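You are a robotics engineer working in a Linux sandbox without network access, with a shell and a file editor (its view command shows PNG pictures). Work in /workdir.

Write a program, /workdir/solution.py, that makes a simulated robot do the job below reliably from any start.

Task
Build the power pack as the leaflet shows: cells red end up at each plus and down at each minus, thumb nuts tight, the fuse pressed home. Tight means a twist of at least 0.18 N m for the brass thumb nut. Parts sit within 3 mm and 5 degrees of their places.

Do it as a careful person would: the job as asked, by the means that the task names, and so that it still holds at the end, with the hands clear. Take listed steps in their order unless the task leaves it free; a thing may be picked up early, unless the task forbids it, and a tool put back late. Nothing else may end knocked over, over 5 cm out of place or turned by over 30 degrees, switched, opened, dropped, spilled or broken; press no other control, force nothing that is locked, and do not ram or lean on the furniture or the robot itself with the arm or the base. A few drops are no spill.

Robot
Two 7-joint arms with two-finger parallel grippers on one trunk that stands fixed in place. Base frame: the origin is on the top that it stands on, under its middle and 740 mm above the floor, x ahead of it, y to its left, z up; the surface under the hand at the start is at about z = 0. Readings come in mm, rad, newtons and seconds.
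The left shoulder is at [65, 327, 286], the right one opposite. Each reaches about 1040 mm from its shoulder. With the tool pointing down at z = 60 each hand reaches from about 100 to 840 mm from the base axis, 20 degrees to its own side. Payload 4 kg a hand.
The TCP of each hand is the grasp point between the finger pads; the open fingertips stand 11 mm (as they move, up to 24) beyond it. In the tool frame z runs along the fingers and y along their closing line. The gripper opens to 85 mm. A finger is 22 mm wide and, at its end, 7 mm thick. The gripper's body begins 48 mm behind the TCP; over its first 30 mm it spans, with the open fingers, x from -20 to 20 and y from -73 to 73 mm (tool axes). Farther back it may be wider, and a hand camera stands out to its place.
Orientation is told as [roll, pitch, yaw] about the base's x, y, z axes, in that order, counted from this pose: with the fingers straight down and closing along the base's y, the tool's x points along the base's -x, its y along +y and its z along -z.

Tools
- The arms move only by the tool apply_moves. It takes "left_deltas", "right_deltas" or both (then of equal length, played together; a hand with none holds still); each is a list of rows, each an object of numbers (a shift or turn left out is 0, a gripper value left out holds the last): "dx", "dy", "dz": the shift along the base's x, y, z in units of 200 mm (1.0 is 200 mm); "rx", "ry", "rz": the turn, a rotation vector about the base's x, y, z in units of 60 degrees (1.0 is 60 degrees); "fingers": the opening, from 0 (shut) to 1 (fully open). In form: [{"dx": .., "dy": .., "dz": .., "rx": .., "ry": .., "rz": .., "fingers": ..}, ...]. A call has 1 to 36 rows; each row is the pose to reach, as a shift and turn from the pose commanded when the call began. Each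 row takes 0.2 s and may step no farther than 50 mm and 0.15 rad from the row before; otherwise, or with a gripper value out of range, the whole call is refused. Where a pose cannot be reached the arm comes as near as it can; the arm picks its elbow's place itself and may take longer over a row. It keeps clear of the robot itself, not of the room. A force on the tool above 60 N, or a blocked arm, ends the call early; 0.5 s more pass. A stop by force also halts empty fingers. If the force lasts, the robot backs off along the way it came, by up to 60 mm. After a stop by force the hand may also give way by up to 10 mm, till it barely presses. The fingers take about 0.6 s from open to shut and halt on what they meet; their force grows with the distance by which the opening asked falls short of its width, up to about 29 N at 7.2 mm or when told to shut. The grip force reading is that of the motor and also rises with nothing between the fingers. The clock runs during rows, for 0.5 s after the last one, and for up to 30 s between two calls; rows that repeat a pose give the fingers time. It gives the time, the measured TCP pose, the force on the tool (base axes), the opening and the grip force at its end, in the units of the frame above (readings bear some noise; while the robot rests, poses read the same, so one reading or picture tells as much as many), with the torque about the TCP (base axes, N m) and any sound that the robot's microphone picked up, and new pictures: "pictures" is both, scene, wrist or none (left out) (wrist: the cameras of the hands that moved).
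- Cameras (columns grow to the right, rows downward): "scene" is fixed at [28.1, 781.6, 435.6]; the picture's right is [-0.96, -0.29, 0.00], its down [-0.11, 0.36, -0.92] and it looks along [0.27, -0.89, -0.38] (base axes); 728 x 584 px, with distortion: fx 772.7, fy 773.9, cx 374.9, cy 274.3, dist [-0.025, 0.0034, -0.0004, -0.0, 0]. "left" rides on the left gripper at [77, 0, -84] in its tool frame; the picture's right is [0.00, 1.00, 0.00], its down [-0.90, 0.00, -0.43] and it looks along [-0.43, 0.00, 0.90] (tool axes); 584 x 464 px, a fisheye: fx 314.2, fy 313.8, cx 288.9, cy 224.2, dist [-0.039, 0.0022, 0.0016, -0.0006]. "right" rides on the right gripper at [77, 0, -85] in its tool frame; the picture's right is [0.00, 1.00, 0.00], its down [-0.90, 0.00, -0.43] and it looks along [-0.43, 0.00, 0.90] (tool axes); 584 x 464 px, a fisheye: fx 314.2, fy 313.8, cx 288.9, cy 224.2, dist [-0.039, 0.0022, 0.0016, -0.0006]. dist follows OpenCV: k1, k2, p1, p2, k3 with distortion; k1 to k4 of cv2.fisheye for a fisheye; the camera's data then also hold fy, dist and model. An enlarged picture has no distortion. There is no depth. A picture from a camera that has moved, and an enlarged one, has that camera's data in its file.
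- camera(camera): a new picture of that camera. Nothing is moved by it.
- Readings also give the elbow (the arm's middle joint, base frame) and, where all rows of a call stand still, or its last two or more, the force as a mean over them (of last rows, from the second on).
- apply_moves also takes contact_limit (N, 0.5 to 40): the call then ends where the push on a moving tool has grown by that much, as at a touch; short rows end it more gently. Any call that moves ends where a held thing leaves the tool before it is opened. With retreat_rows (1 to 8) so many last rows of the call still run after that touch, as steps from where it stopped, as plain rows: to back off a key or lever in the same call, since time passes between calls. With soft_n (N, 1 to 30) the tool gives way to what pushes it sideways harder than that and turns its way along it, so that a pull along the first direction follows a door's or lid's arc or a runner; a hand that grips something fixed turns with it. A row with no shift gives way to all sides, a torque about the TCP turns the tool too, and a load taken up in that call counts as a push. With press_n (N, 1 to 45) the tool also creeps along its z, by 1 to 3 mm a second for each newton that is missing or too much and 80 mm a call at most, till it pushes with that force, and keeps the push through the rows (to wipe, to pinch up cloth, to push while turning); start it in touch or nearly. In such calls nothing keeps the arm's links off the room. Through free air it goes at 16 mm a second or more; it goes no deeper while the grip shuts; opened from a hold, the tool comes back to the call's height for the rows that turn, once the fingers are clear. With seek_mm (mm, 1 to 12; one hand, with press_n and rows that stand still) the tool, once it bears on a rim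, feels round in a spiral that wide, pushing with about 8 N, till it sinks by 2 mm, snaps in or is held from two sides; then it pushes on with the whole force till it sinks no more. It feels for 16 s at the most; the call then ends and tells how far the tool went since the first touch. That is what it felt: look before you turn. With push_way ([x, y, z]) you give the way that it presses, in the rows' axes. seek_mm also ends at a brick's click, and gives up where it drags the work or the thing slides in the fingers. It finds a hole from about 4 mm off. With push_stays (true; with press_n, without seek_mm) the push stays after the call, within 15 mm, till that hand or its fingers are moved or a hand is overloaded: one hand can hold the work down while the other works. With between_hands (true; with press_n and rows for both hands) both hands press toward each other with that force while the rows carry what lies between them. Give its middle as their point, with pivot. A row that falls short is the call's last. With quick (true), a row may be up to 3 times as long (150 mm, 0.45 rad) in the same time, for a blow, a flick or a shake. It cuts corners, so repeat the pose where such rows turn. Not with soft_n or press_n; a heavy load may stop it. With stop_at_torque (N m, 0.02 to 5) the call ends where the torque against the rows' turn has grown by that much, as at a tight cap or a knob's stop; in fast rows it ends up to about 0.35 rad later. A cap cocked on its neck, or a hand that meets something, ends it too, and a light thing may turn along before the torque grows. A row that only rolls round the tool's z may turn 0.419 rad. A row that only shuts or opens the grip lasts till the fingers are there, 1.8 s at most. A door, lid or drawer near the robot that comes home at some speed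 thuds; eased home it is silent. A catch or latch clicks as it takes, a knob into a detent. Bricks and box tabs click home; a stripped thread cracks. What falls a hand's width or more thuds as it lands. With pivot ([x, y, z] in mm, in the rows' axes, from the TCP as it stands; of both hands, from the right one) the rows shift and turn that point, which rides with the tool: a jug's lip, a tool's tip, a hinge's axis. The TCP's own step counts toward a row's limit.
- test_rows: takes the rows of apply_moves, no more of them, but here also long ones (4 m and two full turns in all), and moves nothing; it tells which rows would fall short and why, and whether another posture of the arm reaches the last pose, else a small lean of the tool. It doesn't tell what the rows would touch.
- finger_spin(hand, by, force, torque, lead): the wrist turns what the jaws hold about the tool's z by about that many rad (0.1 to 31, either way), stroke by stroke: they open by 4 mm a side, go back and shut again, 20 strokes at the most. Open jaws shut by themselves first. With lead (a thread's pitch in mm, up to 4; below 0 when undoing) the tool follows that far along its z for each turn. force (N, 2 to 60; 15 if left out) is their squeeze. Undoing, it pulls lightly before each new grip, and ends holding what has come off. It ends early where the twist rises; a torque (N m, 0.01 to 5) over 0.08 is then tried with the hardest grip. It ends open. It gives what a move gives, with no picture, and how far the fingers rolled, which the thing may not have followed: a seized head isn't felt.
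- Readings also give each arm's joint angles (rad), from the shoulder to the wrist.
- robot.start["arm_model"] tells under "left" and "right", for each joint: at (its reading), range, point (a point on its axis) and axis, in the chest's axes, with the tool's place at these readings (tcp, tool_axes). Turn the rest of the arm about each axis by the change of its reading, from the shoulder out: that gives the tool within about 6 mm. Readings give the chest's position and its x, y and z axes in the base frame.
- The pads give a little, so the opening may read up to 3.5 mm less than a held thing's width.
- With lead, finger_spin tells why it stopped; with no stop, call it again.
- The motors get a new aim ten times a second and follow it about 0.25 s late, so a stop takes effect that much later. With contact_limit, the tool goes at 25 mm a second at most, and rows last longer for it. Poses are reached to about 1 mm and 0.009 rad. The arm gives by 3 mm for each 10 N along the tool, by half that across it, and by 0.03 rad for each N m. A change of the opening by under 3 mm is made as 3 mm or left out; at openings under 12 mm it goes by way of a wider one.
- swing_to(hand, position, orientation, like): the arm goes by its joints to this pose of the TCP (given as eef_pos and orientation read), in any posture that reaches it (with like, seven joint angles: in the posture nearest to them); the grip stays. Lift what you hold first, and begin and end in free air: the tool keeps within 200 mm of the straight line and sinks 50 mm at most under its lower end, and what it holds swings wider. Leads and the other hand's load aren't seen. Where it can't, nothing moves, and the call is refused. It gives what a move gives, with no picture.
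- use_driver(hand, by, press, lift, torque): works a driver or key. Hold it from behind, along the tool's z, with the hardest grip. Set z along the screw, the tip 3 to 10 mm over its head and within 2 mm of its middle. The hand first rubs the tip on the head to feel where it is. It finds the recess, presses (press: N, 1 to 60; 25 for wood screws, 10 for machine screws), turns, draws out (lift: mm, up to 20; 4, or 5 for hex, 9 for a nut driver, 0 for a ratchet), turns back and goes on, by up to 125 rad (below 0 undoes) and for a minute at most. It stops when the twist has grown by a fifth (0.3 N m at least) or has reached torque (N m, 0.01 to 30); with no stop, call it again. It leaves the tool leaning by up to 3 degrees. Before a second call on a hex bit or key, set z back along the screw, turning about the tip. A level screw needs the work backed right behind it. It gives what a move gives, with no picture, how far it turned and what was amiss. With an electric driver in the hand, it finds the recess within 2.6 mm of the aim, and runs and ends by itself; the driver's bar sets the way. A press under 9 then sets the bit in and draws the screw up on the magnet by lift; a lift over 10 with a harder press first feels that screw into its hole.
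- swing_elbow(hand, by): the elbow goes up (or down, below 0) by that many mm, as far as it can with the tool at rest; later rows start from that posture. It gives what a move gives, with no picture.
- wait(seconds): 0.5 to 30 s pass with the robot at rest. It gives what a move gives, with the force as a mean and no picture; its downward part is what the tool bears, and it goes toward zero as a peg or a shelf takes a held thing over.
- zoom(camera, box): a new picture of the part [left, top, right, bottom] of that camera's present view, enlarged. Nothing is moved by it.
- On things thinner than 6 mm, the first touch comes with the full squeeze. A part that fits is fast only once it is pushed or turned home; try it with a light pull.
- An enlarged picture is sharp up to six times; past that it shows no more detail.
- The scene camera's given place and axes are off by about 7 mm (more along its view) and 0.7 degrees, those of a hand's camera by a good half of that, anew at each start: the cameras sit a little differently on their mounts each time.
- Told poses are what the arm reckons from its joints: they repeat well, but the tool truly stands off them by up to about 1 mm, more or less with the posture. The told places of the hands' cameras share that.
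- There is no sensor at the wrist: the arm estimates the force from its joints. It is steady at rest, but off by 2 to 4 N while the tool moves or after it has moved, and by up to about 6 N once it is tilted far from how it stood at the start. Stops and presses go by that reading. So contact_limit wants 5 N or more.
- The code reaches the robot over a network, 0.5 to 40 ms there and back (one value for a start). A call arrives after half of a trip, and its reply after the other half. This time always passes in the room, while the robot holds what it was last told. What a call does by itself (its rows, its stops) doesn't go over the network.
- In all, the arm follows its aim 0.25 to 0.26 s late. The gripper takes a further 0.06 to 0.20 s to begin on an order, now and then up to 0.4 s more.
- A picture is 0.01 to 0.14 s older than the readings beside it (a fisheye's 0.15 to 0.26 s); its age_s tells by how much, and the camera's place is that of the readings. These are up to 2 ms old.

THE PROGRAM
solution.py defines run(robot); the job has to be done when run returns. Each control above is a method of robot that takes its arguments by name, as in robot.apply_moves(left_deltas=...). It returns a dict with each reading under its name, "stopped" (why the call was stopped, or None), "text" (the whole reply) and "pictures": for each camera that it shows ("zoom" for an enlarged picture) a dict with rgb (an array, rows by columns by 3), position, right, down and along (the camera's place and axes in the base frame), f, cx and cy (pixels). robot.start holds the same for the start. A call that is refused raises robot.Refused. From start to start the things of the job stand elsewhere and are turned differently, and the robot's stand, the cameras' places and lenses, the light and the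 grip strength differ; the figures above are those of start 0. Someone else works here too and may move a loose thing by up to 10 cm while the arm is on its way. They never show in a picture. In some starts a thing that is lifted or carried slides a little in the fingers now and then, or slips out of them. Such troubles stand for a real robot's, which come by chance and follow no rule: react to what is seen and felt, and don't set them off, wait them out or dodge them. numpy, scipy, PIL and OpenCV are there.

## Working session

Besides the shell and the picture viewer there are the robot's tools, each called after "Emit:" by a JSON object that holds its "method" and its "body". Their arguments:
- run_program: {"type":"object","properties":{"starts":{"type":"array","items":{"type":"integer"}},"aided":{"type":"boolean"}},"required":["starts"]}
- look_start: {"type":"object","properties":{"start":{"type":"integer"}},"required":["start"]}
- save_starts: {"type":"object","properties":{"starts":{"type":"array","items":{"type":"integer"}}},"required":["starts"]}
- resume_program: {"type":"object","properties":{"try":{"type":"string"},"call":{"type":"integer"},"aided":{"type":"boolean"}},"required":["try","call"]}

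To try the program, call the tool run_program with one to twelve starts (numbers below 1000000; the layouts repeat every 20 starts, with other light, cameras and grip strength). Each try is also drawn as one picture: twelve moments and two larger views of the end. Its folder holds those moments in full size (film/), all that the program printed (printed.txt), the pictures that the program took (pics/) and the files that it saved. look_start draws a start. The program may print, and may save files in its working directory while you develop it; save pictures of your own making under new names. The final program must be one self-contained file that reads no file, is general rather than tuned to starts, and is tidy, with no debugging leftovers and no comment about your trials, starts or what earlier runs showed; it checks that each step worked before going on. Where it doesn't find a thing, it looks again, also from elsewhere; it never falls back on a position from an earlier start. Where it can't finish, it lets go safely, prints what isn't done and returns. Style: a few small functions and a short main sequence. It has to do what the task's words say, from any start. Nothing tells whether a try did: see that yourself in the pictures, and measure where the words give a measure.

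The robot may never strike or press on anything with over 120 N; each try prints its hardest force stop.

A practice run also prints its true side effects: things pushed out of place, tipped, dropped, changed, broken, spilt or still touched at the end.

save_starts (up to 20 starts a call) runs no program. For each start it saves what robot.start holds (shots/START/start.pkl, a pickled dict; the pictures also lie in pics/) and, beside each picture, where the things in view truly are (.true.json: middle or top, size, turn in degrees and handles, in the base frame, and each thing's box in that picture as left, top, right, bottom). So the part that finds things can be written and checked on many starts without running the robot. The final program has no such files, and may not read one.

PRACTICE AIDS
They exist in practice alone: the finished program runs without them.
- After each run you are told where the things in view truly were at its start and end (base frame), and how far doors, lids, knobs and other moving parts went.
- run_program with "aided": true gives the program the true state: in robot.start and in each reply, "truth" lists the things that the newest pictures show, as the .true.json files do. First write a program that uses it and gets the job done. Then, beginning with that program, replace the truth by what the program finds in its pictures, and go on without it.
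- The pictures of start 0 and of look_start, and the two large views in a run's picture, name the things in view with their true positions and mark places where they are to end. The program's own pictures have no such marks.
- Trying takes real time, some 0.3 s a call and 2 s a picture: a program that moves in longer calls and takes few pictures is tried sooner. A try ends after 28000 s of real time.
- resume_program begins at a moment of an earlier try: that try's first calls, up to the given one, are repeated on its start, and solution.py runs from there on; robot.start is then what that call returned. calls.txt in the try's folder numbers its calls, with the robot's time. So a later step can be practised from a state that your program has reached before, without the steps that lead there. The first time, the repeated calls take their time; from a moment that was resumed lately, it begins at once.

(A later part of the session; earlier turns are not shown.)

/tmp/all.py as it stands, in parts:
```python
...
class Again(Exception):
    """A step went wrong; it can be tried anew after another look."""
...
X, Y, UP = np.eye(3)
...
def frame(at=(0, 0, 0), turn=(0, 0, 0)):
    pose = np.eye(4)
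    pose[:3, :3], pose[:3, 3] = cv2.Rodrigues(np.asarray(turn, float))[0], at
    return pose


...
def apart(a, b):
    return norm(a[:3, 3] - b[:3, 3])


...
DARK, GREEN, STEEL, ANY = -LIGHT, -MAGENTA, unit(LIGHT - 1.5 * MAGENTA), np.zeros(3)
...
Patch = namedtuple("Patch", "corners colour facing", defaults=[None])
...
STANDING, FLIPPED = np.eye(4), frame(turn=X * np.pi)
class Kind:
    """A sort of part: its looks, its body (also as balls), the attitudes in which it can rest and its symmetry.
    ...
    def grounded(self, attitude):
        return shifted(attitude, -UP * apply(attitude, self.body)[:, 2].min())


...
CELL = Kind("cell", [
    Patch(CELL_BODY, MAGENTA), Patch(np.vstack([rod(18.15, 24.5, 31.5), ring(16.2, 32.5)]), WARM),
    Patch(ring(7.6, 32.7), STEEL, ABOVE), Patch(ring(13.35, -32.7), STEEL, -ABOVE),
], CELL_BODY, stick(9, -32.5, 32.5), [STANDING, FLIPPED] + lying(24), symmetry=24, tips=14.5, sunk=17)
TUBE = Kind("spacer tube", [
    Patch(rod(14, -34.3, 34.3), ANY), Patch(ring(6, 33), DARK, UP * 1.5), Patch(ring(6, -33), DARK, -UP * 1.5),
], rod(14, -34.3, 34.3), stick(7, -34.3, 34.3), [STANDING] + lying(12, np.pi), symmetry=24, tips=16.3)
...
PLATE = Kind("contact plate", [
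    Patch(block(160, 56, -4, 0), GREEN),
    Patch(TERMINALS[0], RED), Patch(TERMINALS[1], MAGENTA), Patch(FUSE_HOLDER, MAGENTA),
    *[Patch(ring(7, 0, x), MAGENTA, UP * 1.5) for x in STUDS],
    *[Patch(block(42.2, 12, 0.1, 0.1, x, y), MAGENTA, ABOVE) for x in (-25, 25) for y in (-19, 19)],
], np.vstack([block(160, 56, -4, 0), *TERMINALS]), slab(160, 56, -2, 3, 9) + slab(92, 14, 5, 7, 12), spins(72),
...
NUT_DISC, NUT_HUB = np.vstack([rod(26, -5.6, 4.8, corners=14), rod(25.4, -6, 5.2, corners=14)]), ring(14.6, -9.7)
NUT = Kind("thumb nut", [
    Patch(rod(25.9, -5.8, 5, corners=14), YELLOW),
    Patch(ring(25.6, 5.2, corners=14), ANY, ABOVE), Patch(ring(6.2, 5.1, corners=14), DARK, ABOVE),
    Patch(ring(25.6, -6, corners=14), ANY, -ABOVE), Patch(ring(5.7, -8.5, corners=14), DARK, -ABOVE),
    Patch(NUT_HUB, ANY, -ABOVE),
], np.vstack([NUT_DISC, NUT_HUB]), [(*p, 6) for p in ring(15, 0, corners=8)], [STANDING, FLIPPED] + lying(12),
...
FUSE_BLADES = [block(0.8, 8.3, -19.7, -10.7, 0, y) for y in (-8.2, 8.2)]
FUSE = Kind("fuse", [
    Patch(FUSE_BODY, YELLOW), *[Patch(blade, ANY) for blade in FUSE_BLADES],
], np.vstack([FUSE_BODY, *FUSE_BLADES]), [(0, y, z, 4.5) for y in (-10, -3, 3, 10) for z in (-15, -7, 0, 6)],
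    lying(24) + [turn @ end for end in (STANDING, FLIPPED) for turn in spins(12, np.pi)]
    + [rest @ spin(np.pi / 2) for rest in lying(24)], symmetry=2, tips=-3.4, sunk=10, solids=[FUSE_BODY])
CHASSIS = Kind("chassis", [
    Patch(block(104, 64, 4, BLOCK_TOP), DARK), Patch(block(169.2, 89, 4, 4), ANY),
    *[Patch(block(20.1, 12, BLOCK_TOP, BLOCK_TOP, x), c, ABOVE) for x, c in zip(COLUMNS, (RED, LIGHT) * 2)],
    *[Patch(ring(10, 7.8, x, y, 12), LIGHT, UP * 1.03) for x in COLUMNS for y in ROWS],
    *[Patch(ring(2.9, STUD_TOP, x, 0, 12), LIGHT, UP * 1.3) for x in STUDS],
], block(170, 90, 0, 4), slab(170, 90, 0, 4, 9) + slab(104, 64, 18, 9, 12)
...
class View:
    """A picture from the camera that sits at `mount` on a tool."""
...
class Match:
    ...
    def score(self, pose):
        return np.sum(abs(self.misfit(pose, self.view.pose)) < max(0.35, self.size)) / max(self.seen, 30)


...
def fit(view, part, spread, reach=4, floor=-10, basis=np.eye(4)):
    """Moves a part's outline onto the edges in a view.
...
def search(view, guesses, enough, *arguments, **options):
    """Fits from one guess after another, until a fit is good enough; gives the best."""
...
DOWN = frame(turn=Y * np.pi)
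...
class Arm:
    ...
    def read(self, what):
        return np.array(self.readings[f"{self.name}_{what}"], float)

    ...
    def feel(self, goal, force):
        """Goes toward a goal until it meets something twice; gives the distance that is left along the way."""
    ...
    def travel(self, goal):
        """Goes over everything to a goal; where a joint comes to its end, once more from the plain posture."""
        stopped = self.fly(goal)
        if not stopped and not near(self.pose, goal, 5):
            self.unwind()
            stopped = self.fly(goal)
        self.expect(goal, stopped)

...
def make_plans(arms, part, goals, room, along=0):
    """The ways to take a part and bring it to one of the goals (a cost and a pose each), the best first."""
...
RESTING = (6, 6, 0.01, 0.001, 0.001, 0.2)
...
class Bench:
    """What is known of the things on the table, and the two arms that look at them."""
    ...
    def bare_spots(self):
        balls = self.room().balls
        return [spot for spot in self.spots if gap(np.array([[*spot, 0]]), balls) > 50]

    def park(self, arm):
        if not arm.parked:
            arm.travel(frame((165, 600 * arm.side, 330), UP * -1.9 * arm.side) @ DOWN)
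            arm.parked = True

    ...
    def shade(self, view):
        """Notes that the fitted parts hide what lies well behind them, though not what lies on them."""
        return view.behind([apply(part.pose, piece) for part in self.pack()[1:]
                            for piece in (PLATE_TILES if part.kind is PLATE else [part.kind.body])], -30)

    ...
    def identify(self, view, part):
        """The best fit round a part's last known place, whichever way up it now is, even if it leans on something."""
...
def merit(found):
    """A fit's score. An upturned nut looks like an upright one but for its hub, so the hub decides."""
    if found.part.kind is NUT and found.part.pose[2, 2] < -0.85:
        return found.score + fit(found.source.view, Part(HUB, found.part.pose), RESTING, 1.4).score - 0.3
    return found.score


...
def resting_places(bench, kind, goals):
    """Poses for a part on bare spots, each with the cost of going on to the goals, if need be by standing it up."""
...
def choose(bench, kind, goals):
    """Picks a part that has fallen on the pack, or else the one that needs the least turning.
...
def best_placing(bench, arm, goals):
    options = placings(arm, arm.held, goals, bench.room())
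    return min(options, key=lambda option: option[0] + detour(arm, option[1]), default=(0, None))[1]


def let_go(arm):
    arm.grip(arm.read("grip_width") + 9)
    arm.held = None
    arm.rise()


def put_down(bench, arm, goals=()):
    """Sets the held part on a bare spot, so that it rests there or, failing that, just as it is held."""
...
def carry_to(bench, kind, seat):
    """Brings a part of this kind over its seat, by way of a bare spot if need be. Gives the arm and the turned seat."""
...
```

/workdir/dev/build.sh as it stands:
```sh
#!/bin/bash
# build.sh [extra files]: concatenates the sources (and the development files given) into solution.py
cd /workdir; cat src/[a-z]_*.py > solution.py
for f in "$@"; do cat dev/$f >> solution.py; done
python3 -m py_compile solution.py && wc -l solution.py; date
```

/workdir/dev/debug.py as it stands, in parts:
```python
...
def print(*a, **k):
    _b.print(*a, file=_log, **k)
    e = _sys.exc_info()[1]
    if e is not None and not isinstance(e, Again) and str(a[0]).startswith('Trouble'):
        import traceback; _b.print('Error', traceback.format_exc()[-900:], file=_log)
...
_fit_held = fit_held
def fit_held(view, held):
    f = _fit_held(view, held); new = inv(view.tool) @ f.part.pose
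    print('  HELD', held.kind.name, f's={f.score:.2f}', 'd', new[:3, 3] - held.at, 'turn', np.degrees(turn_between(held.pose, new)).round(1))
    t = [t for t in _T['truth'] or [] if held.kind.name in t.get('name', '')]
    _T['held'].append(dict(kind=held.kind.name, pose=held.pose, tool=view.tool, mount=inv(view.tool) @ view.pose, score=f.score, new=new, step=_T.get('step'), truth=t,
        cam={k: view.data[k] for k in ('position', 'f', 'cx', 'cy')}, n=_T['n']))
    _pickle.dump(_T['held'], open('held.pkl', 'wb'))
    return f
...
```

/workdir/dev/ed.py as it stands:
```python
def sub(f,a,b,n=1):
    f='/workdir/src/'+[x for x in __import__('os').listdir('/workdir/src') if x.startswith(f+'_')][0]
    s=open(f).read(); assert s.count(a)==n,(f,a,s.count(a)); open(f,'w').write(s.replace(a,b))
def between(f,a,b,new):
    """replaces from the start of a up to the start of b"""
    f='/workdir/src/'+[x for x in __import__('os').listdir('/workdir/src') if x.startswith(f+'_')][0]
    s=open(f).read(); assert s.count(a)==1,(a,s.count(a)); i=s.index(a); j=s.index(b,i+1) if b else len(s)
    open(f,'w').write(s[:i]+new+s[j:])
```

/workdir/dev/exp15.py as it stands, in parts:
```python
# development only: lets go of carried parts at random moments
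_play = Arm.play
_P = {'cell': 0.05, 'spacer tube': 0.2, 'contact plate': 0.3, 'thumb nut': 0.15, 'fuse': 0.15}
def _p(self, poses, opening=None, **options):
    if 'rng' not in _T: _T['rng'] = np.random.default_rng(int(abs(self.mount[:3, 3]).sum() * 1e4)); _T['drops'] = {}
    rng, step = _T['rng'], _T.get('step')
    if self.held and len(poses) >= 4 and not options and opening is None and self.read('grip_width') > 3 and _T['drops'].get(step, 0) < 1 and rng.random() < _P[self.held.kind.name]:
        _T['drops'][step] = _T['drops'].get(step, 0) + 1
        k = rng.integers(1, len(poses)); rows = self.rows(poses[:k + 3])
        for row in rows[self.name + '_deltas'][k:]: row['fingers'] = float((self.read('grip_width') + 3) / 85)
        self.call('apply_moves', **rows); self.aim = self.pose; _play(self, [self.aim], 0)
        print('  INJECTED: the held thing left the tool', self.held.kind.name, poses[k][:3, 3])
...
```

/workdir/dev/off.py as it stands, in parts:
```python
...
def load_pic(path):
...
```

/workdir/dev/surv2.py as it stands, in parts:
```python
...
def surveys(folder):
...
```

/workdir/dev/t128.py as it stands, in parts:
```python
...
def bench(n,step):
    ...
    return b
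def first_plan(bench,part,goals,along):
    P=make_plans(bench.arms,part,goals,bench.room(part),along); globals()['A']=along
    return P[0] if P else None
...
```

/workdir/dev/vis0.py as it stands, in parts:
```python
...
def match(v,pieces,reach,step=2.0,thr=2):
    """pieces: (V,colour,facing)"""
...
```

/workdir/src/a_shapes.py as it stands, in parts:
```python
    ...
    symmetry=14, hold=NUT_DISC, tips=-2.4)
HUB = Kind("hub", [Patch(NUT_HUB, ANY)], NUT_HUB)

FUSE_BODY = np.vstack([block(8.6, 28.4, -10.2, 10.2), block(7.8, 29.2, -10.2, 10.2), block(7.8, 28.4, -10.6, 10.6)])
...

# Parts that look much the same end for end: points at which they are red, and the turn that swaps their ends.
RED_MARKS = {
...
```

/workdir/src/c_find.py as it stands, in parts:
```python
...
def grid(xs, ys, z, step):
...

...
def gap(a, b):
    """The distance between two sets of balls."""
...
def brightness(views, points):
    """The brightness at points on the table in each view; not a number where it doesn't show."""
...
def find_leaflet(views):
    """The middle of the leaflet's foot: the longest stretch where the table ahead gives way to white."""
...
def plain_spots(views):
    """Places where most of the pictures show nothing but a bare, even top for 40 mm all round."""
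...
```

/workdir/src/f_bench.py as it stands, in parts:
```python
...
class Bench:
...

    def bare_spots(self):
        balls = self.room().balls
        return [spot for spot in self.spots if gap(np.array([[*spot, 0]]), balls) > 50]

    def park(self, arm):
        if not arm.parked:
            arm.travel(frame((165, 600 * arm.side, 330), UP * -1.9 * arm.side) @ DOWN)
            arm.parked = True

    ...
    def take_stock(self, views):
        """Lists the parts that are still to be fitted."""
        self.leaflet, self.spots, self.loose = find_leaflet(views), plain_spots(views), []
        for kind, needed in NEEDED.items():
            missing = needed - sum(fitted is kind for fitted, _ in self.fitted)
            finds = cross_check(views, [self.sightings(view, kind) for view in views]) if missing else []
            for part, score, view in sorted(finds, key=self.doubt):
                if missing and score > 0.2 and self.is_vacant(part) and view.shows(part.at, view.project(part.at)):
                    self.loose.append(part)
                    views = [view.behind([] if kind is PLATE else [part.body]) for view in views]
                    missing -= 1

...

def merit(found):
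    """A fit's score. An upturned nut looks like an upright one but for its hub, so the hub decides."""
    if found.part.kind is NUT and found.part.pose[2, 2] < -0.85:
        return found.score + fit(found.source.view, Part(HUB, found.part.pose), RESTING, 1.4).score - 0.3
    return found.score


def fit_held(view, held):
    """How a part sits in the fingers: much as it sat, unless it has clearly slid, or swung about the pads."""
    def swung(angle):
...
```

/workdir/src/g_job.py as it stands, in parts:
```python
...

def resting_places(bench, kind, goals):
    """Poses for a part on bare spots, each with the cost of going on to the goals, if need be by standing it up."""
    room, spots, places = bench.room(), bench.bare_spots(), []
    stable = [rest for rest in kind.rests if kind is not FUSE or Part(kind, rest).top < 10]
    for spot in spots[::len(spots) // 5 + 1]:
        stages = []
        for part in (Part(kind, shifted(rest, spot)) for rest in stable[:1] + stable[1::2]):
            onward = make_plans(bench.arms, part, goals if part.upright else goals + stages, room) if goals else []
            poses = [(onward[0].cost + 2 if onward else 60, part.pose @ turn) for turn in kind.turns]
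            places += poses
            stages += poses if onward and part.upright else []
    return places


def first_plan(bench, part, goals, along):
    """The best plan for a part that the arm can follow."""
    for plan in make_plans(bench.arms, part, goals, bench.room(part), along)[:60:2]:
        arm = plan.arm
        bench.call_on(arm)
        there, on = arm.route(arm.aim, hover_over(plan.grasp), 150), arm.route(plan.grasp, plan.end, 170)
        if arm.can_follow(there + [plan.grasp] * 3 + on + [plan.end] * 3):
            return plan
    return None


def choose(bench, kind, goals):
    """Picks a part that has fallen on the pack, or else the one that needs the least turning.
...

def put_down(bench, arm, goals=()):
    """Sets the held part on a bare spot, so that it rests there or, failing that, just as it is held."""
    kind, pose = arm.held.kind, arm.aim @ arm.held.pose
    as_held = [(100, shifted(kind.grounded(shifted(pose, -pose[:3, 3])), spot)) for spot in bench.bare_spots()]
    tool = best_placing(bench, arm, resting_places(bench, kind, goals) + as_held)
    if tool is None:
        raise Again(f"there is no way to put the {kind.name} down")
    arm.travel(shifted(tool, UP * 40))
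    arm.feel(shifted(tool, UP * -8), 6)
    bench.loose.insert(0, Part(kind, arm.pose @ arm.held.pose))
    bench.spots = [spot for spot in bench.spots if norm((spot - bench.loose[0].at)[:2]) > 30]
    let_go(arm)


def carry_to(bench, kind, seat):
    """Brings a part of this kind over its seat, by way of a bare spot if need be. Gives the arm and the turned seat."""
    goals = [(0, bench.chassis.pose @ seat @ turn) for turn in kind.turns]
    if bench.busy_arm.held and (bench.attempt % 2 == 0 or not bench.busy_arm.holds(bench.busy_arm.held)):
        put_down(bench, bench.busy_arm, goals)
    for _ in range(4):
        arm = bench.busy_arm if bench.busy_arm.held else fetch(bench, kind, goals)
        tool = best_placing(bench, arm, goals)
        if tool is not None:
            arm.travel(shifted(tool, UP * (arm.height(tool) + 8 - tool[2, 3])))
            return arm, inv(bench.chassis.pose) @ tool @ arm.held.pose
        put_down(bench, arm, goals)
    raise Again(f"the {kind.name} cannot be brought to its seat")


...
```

View /workdir/dev/v.png

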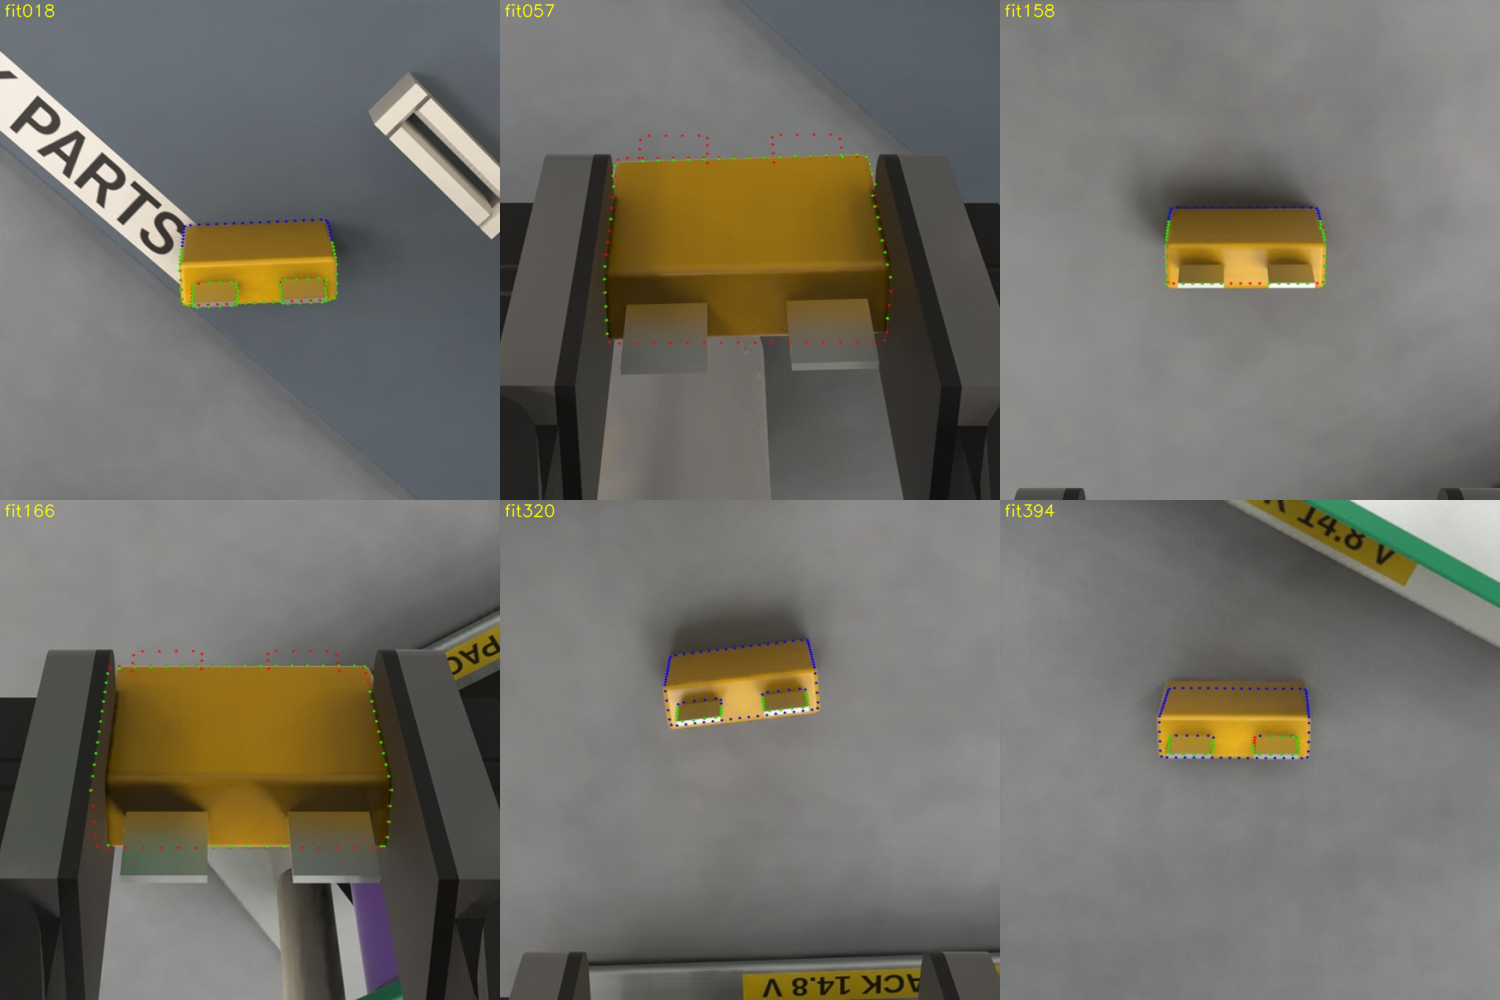

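```bash
cd /workdir; for f in runs/04[12]_*; do echo -n "${f: -3}:$(grep -o 'spots [0-9]*' $f/log.txt | awk '{print $2}' | sort -n | sed -n '1p;$p' | tr '\n' '-') "; done; echo; cat > dev/t129.py <<'E'
import sys; A=sys.argv[1:]; sys.argv=sys.argv[:1]
exec(open('/workdir/dev/surv2.py').read())
for b,views,s,l in surveys('runs/'+A[0]):
    if s!=int(A[1]): continue
    spots=plain_spots(views); print(len(spots))
    points=grid((160, 481), (-340, 341), 4, 2).reshape(161, -1, 3); ims=[]
    for light in brightness(views, points):
        fine, wide = (ndimage.morphological_gradient(np.nan_to_num(light), size) for size in (5, 41))
        g=np.clip((np.nan_to_num(light)-6.5)*80,0,255); im=np.dstack([g,g,g]); im[wide>.35,0]=255; im[fine>.17]=(0,0,255)
        for p in spots: cv2.circle(im,(int(p[1]+340)//2,int(p[0]-160)//2),2,(0,255,0),-1)
        ims.append(cv2.resize(im[::-1,::-1],None,fx=1.7,fy=1.7))
    cv2.imwrite('dev/v.png',np.vstack([np.hstack(ims[:3]),np.hstack(ims[3:])])); break
E
python3 dev/t129.py 042_start129 14
```

```text
103:41-41- 105:21-28- 108:28-28- 109:9-14- 110:56-56- 111:59-70- 112:31-31- 113:33-47- 114:0-30- 115:17-32- 116:59-59- 117:41-49- 120:14-39- 121:23-28- 122:22-31- 123:27-45- 124:28-50- 125:5-26- 126:25-47- 127:41-47- 128:28-30- 129:4-18- 130:26-56- 131:22-65- 
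6[ WARN:0@1.182] global loadsave.cpp:1063 imwrite_ Unsupported depth image for selected encoder is fallbacked to CV_8U.
```

View /workdir/dev/v.png

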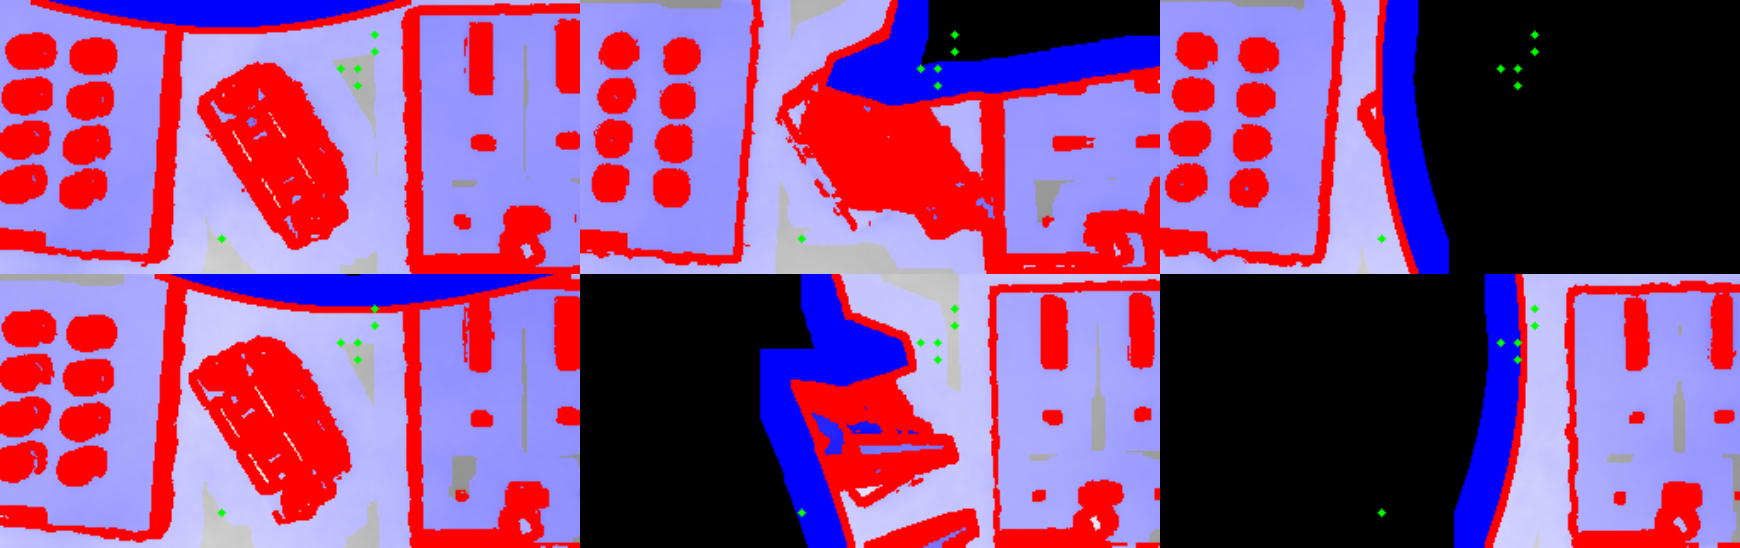

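```bash
cd /workdir; grep -n "^STEP\|Trouble\|PLAN\|SEATED" runs/046_start128/log.txt | grep -v None | sed 's/ *\] */] /g; s/\[ */[/g; s/  */ /g' | cut -c1-120 | sed -n 3,32p; grep -n "PLAN\|fuse s=" runs/048_start129/log.txt | sed -n '/^486:/,/^545:/p' | sort -t= -k2 -r | head -4 | cut -c1-130
```

```text
120: PLAN cell [393.37 253.77 17.16] [200. -40. 36.5] ('left', 37.26, 'lean', 42, 42) 7.5s 
157: PLAN cell [199.57 -40.12 9.15] [200. 40. 36.5] ('left', 21.18, 'lean', 0, 15) 15.2s 
215: PLAN cell [199.16 -39.22 9.17] [200. 40. 36.5] ('left', 20.79, 'lean', 0, 15) 18.0s 
248: PLAN cell [239.84 -40.68 9.48] [200. 20. 36.5] ('left', 20.76, 'lean', 10, 18) 14.3s 
300: PLAN cell [239.44 -40.53 9.15] [200. 20. 36.5] ('left', 20.76, 'lean', 10, 18) 12.3s 
333: PLAN cell [239.75 -79.87 9.13] [200. 0. 36.5] ('left', 20.02, 'lean', 0, 15) 12.8s 
384: PLAN cell [239.33 -79.96 9.16] [200. 0. 36.5] ('left', 15.95, 'lean', 42, 48) 8.9s 
413:Trouble: the cell cannot be brought to its seat.
427: PLAN cell [282.5 -77.5 40.5] [398.42 -52.57 40.29] ('right', 1.59, 'lean', 0, 0) 6.8s 
460: PLAN cell [280.15 -80.63 32.5] [398.42 -52.57 40.29] ('right', 1.79, 'lean', 10, 10) 1.8s 
482: SEATED cell True at [398.69 -52.28 40.72] down truth pack cell [399.0, -52.0, 40.0] 180
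496:STEP 7 install cell real 555
500: PLAN cell [352.5 127.5 17.15] [200. -80. 36.5] ('right', 15.16, 'lean', 42, 48) 16.1s 
550: PLAN cell [352.51 128.31 9.15] [200. -80. 36.5] ('right', 15.23, 'lean', 42, 48) 13.5s 
558:Trouble: the fingers did not close on the cell.
574: PLAN cell [352.5 135. 17.15] [200. -80. 36.5] ('right', 20.27, 'lean', 42, 48) 17.4s 
624: PLAN cell [352.15 128.11 9.15] [200. -80. 36.5] ('right', 21.68, 'lean', 10, 10) 9.2s 
654: PLAN cell [259.93 -79.99 7.56] [200. -40. 36.5] ('left', 17.01, 'lean', 42, 48) 12.9s 
705: PLAN cell [258.66 -77.73 9.22] [200. -20. 36.5] ('left', 15.52, 'lean', 42, 48) 8.7s 
734: PLAN cell [199.7 -80.38 33.57] [365.31 -65.54 41.04] ('left', 1.62, 'lean', 0, 0) 1.5s 
767: PLAN cell [199.01 -79.93 32.5] [365.31 -65.54 41.04] ('left', 1.17, 'lean', 0, 0) 1.6s 
815: SEATED cell True at [365.04 -66.1 40.4] down truth pack cell [365.0, -66.0, 40.0] 180
927:  fit561 fuse s=1.00 at[303.7   20.62  97.9 ] d[ 0.4   0.18 -0.  ] turn[0.3 0.1 1. ] z[-0. -0.  1.]
814:  fit506 fuse s=1.00 at[211.16 102.46   2.16] d[-1.63  0.48 -1.22] turn[ 0.1 -1.4  0. ] z[-0.96  0.27 -0.03]
829:  fit521 fuse s=1.00 at[211.16 102.46   2.15] d[ 0.05 -0.01 -0.43] turn[ 0.  -1.6  0.1] z[-0.96  0.27 -0.03]
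827:  fit519 fuse s=1.00 at[211.11 102.48   2.58] d[ 0.97  0.87 -2.61] turn[-0.  -0.  -0.7] z[-0.96  0.27 -0.  ]
```

```bash
cd /workdir; cat > /tmp/e9.py <<'E'
import sys; sys.path.insert(0,'/workdir/dev')
from ed import *
between('g','def resting_places(','def first_plan(','''def resting_places(bench, part, goals):
    """Poses for a part on bare spots, each with the cost of going on to the goals, if need be by standing it up."""
    kind, room, spots, places = part.kind, bench.room(part), bench.bare_spots(part), []
    stable = [rest for rest in kind.rests if kind is not FUSE or Part(kind, rest).top < 10]
    for spot in spots[::len(spots) // 5 + 1]:
        stages = []
        for there in (Part(kind, shifted(rest, spot)) for rest in stable[:1] + stable[1::2]):
            onward = make_plans(bench.arms, there, goals if there.upright else goals + stages, room) if goals else []
            poses = [(onward[0].cost + 2 if onward else 60, there.pose @ turn) for turn in kind.turns]
            places += poses
            stages += poses if onward and there.upright else []
    return places


''')
between('g','    stages = []\n    for along','    return None\n\n\ndef shove','''    stages = {}
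    for along, by_stages, (i, part) in product((0, 1 / 3, -1 / 3, 1 / 6, -1 / 6), (False, True), enumerate(parts)):
        if by_stages and i not in stages:
            stages[i] = resting_places(bench, part, goals)
        plan = first_plan(bench, part, stages[i] if by_stages else goals, along)
        if plan:
            return plan
''')
between('f','    def bare_spots(self):','    def park(','''    def bare_spots(self, part):
        """The places that are free for a part, the nearest first."""
        balls = self.room(part).balls
        return sorted((s for s in self.spots if gap(np.array([[*s, 0]]), balls) > 50), key=lambda s: norm(s - part.at))

''')
between('g','def put_down(','def carry_to(','''def put_down(bench, arm, goals=()):
    """Sets the held part on a bare spot, so that it rests there or, failing that, just as it is held."""
    part = Part(arm.held.kind, arm.aim @ arm.held.pose)
    as_held = [(100, shifted(part.kind.grounded(shifted(part.pose, -part.at)), s)) for s in bench.bare_spots(part)]
    tool = best_placing(bench, arm, resting_places(bench, part, goals) + as_held)
    if tool is None:
        raise Again(f"there is no way to put the {part.kind.name} down")
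    arm.travel(shifted(tool, UP * 40))
    arm.feel(shifted(tool, UP * -8), 6)
    bench.loose.insert(0, Part(part.kind, arm.pose @ arm.held.pose))
    let_go(arm)


''')
sub('f','''        self.leaflet, self.spots, self.loose = find_leaflet(views), plain_spots(views), []
''','''        self.leaflet, self.loose, spots = find_leaflet(views), [], list(plain_spots(views))
        self.spots = spots if len(spots) > 15 else spots + self.spots
''')
sub('a','''HUB = Kind("hub", [Patch(NUT_HUB, ANY)], NUT_HUB)
''','')
sub('a','''# Parts that look much the same end for end''','''# What shows of a part only when it is upside down.
UNDERSIDES = {
    NUT: Kind("hub", [Patch(NUT_HUB, ANY)], NUT_HUB),
    FUSE: Kind("blades", [Patch(blade, ANY) for blade in FUSE_BLADES], np.vstack(FUSE_BLADES)),
}

# Parts that look much the same end for end''')
between('f','def merit(found):','def fit_held','''def merit(found):
    """A fit's score. An upturned nut or fuse looks like an upright one but for its underside, so that decides."""
    kind, pose = found.part
    if kind in UNDERSIDES and pose[2, 2] < -0.85:
        return found.score + fit(found.source.view, Part(UNDERSIDES[kind], pose), RESTING, 1.4).score - 0.3
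    return found.score


''')
E
python3 /tmp/e9.py; cat > dev/t115.py <<'E'
s=open('/workdir/dev/t128.py').read().split('for n,at,z in')[0]; exec(s)
n=int(sys.argv[1]); b=bench(n,8); rest=list(b.loose)
goals=[(0,b.chassis.pose@frame((37.5,18,40.3))@FLIPPED@t) for t in CELL.turns]
for name,pose in [(f'lying{i}',shifted(CELL.rests[2+i],(200,-40,0) if n==128 else b.spots[len(b.spots)//2]-4*UP)) for i in range(0,24,6)]+[('up',shifted(CELL.rests[0],(300,220,8)))]:
    out=[name]; t=time.time()
    for k in range(5):
        part=Part(CELL,pose); b.loose=rest+[part]; p=choose(b,CELL,goals)
        if not p: out.append('NONE'); break
        pose=p.end@inv(p.grasp)@p.part.pose; out.append(f'{p.cost:.0f}->{pose[:2,3].round()} z{pose[2,2]:.0f}')
        if apart(pose,goals[0][1])<1: break
        pose=shifted(pose,-4*UP)
    print(n,*out,f'{time.time()-t:.0f}s',sep=' | ',flush=True)
E
(timeout 560 python3 dev/t115.py 128 > /tmp/a.txt 2>&1 & timeout 560 python3 dev/t115.py 129; wait; cat /tmp/a.txt)
```

```text
129 | lying0 | 16->[440. -20.] z0 | 15->[380. -80.] z-1 | 1->[325.  57.] z-1 | 54s
129 | lying6 | 17->[380. -80.] z0 | 15->[ 200. -100.] z-1 | 1->[325.  57.] z-1 | 56s
129 | lying12 | 16->[380. -80.] z0 | 15->[ 200. -100.] z-1 | 1->[325.  57.] z-1 | 57s
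129 | lying18 | 17->[380. -80.] z0 | 15->[ 200. -100.] z-1 | 1->[325.  57.] z-1 | 57s
129 | up | 30->[380. -80.] z0 | 15->[ 200. -100.] z-1 | 1->[325.  57.] z-1 | 51s
128 | lying0 | 18->[280. -80.] z0 | 15->[200.  40.] z-1 | 1->[399. -53.] z-1 | 60s
128 | lying6 | 18->[280. -80.] z0 | 15->[200.  40.] z-1 | 1->[399. -53.] z-1 | 62s
128 | lying12 | 16->[240.  20.] z-1 | 1->[399. -53.] z-1 | 32s
128 | lying18 | 18->[280. -80.] z0 | 15->[200.  40.] z-1 | 1->[399. -53.] z-1 | 63s
128 | up | 34->[200.  40.] z-0 | 17->[200.  40.] z-1 | 1->[399. -53.] z-1 | 64s
```

```bash
cd /workdir; cat > dev/ident.py <<'E'
"""ident.py kind try...: redoes the close looks of a kind offline"""
exec(open('/workdir/dev/off.py').read())
import re
K={k.name:k for k in (CELL,TUBE,PLATE,NUT,FUSE,CHASSIS)}
vec=lambda s:np.array(s.split(),float)
_merit=merit; M=[]
def merit(f): m=_merit(f); M.append((round(f.part.pose[2,2]),round(float(f.score),2),round(float(m),2))); return m
for T in sys.argv[2:]:
    D=f'/workdir/runs/{T}/'; S=D if os.path.exists(D+'step01.pkl') else f'/workdir/runs/042_{T[4:]}/'
    L=open(D+'log.txt').read().split('\n'); step=14
    pics=[(int(os.path.basename(j).split('_')[0]),j[:-5],np.array(json.load(open(j))['position'])) for j in glob.glob(D+'pics/*_zoom.json')]; used=0
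    for i,l in enumerate(L[:-3]):
        if l.startswith('STEP'): step=int(l.split()[1])
        m=re.match(r'  PLAN (.*?) \[(.*?)\] .*\(\'(left|right)',l)
        if not m or not m[1].startswith(sys.argv[1]): continue
        j=i+1
        while L[j].startswith('  #'): j+=1
        if not L[j].startswith('  fit') or j==i+1: continue
        p=re.search(r' p\[(.*?)\] o\[(.*?)\]',L[j-1]); tool=frame(vec(p[1])); tool[:3,:3]=Rotation.from_euler('xyz',np.radians(vec(p[2]))).as_matrix(); tool=tool@DOWN
        st=pickle.load(open(S+'step%02d.pkl'%step,'rb')); mount=st['arms'][m[3]=='right'][0]
        c=[q for q in sorted(pics,key=lambda q:q[0]) if q[0]>used and norm(q[2]-(tool@mount)[:3,3])<9]
        if not c: continue
        used=c[0][0]; pic=load_pic(c[0][1]); v=View(pic,tool,mount)
        f=re.search(r'at\[(.*?)\].* z\[(.*?)\]',L[j]); z=vec(f[2]); kind=K[m[1]]; at=vec(m[2])
        rest=max(kind.rests,key=lambda r:r[:3,2]@z); part=Part(kind,shifted(rest,at-rest[:3,3]))
        b=Bench.__new__(Bench); b.chassis=Part(CHASSIS,st['chassis'][1]); b.fitted=[(K[k],s) for k,s in st['fitted']]; b.loose=[]
        M.clear(); r=b.identify(b.shade(v),part)
        best={}
        for a,s_,m_ in M: best[a]=max(best.get(a,(0,0)),(m_,s_))
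        print(T,i+1,at,'->',r.part.at,r.part.pose[2,:3],round(r.score,2),best,flush=True)
E
(timeout 560 python3 dev/ident.py fuse 048_start129 > /tmp/a.txt 2>&1 & timeout 560 python3 dev/ident.py fuse 041_start115 042_start126 047_start125 045_start121 039_start106 042_start120 042_start123; wait; cat /tmp/a.txt)
```

```text
041_start115 1719 [ 242.5 -215.    27.7] -> [ 242.31 -216.95   27.7 ] [ 0. -0.  1.] 0.85 {1: (0.85, 0.85), 0: (0.33, 0.33), -1: (0.52, 0.55)}
047_start125 18 [337.5 -20.  106.5] -> [334.39 -20.41  99.83] [-0.01  0.97  0.25] 0.89 {1: (0.33, 0.33), -1: (0.37, 0.32), 0: (0.89, 0.89)}
045_start121 19 [250.  -77.5  81.1] -> [249.12 -78.88  81.1 ] [-1.  0. -0.] 0.86 {0: (0.86, 0.86), -1: (0.5, 0.42), 1: (0.52, 0.52)}
045_start121 93 [ 420.11 -139.44    4.12] -> [ 420.24 -140.27    4.3 ] [-1. -0. -0.] 0.95 {0: (0.95, 0.95), 1: (0.48, 0.48), -1: (0.49, 0.44)}
048_start129 18 [ 185.  -252.5   27.7] -> [ 182.86 -257.64   18.6 ] [ 0.  0. -1.] 0.86 {1: (0.82, 0.82), -1: (1.51, 0.86), 0: (0.58, 0.58)}
048_start129 140 [380.54 -80.22  16.74] -> [380.84 -79.77   8.75] [-0.  0. -1.] 0.81 {1: (0.82, 0.82), 0: (0.53, 0.53), -1: (1.21, 0.81)}
048_start129 404 [419.45 -79.8   15.2 ] -> [419.33 -80.3   10.6 ] [-0.  0. -1.] 0.82 {1: (0.82, 0.82), -1: (1.32, 0.82), 0: (0.55, 0.55)}
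048_start129 486 [392.5 -50.   27.7] -> [397.32 -56.77  10.6 ] [-0. -0. -1.] 0.83 {1: (0.62, 0.62), 0: (0.35, 0.35), -1: (1.45, 0.83)}
048_start129 562 [367.5 -32.5  27.7] -> [361.43 -33.78  18.6 ] [-0.  0. -1.] 0.54 {1: (0.52, 0.52), 0: (0.49, 0.49), -1: (0.74, 0.54)}
048_start129 646 [355.  -27.5  12.3] -> [350.69 -26.93   4.09] [-1.   -0.    0.03] 0.93 {0: (0.93, 0.93), -1: (0.36, 0.33), 1: (0.45, 0.45)}
048_start129 802 [220.13  99.6    5.25] -> [211.29 102.41   1.79] [-1.   -0.01 -0.03] 1.0 {0: (1.0, 1.0), 1: (0.48, 0.48), -1: (0.39, 0.34)}Traceback (most recent call last):
  File "/workdir/dev/ident.py", line 10, in <module>
    L=open(D+'log.txt').read().split('\n'); step=14
      ~~~~^^^^^^^^^^^^^
FileNotFoundError: [Errno 2] No such file or directory: '/workdir/runs/039_start106/log.txt'
```

```bash
cd /workdir; grep -h "^  fit[0-9]* hub" runs/04[12]_*/log.txt runs/039*/log.txt | sed 's/.*s=\([0-9.]*\).*/\1/' | sort -n | uniq -c | awk '{printf "%s:%s ",$2,$1}'; echo; timeout 560 python3 dev/ident.py fuse 042_start126 042_start120 042_start123 041_start110 041_start116 2>&1 | cut -c1-200
```

```text
0.00:39 0.03:2 0.07:1 0.10:10 0.17:2 0.27:3 0.60:2 0.63:2 0.67:1 0.77:1 0.80:6 
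042_start120 1553 [ 232.5 -270.    12.3] -> [ 234.35 -268.66   12.3 ] [-1. -0. -0.] 0.98 {0: (0.98, 0.98), 1: (0.48, 0.48), -1: (0.47, 0.45)}
042_start120 1601 [ 322.5 -132.5   12.3] -> [ 324.08 -133.26   12.3 ] [-1. -0. -0.] 0.98 {0: (0.98, 0.98), 1: (0.52, 0.52), -1: (0.45, 0.47)}
042_start120 1652 [ 280.21 -300.19   12.64] -> [ 280.13 -300.95   12.3 ] [-1. -0. -0.] 0.93 {0: (0.93, 0.93), 1: (0.7, 0.7), -1: (0.32, 0.32)}
042_start123 2315 [ 230.  -302.5   12.3] -> [ 229.15 -304.25   12.3 ] [-1. -0. -0.] 0.79 {0: (0.79, 0.79), 1: (0.68, 0.68), -1: (0.33, 0.36)}
041_start110 1066 [ 192.5 -255.    12.3] -> [ 192.31 -254.05   12.3 ] [-1. -0. -0.] 0.76 {0: (0.76, 0.76), 1: (0.52, 0.52), -1: (0.46, 0.44)}
041_start110 1119 [ 440.55 -100.03    4.4 ] -> [440.77 -99.47   4.3 ] [-1.  0. -0.] 0.92 {0: (0.92, 0.92), 1: (0.52, 0.52), -1: (0.46, 0.44)}
041_start116 1045 [ 142.5 -287.5   12.3] -> [ 143.17 -287.06   12.3 ] [-1. -0. -0.] 0.83 {0: (0.83, 0.83), -1: (0, 0), 1: (0.36, 0.36)}
041_start116 1110 [320.41 -99.91   4.35] -> [ 321.54 -100.25    4.3 ] [-1. -0. -0.] 0.98 {0: (0.98, 0.98), -1: (0.4, 0.37), 1: (0.48, 0.48)}grep: runs/039*/log.txt: No such file or directory
```

```bash
cd /workdir; python3 - <<'E'
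import sys; sys.path.insert(0,'/workdir/dev')
from ed import *
sub('f','RESTING, 1.4).score - 0.3','RESTING, 1.4).score - 0.4')
E
rm -rf src_048; cp -r src src_048; awk 'length>120{print FILENAME": "FNR}' src/*.py; python3 -m pyflakes /tmp/all.py 2>&1 | head; dev/build.sh debug.py exp15.py
```

```text
python3.13: No module named pyflakes
1628 solution.py
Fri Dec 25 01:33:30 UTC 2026
```

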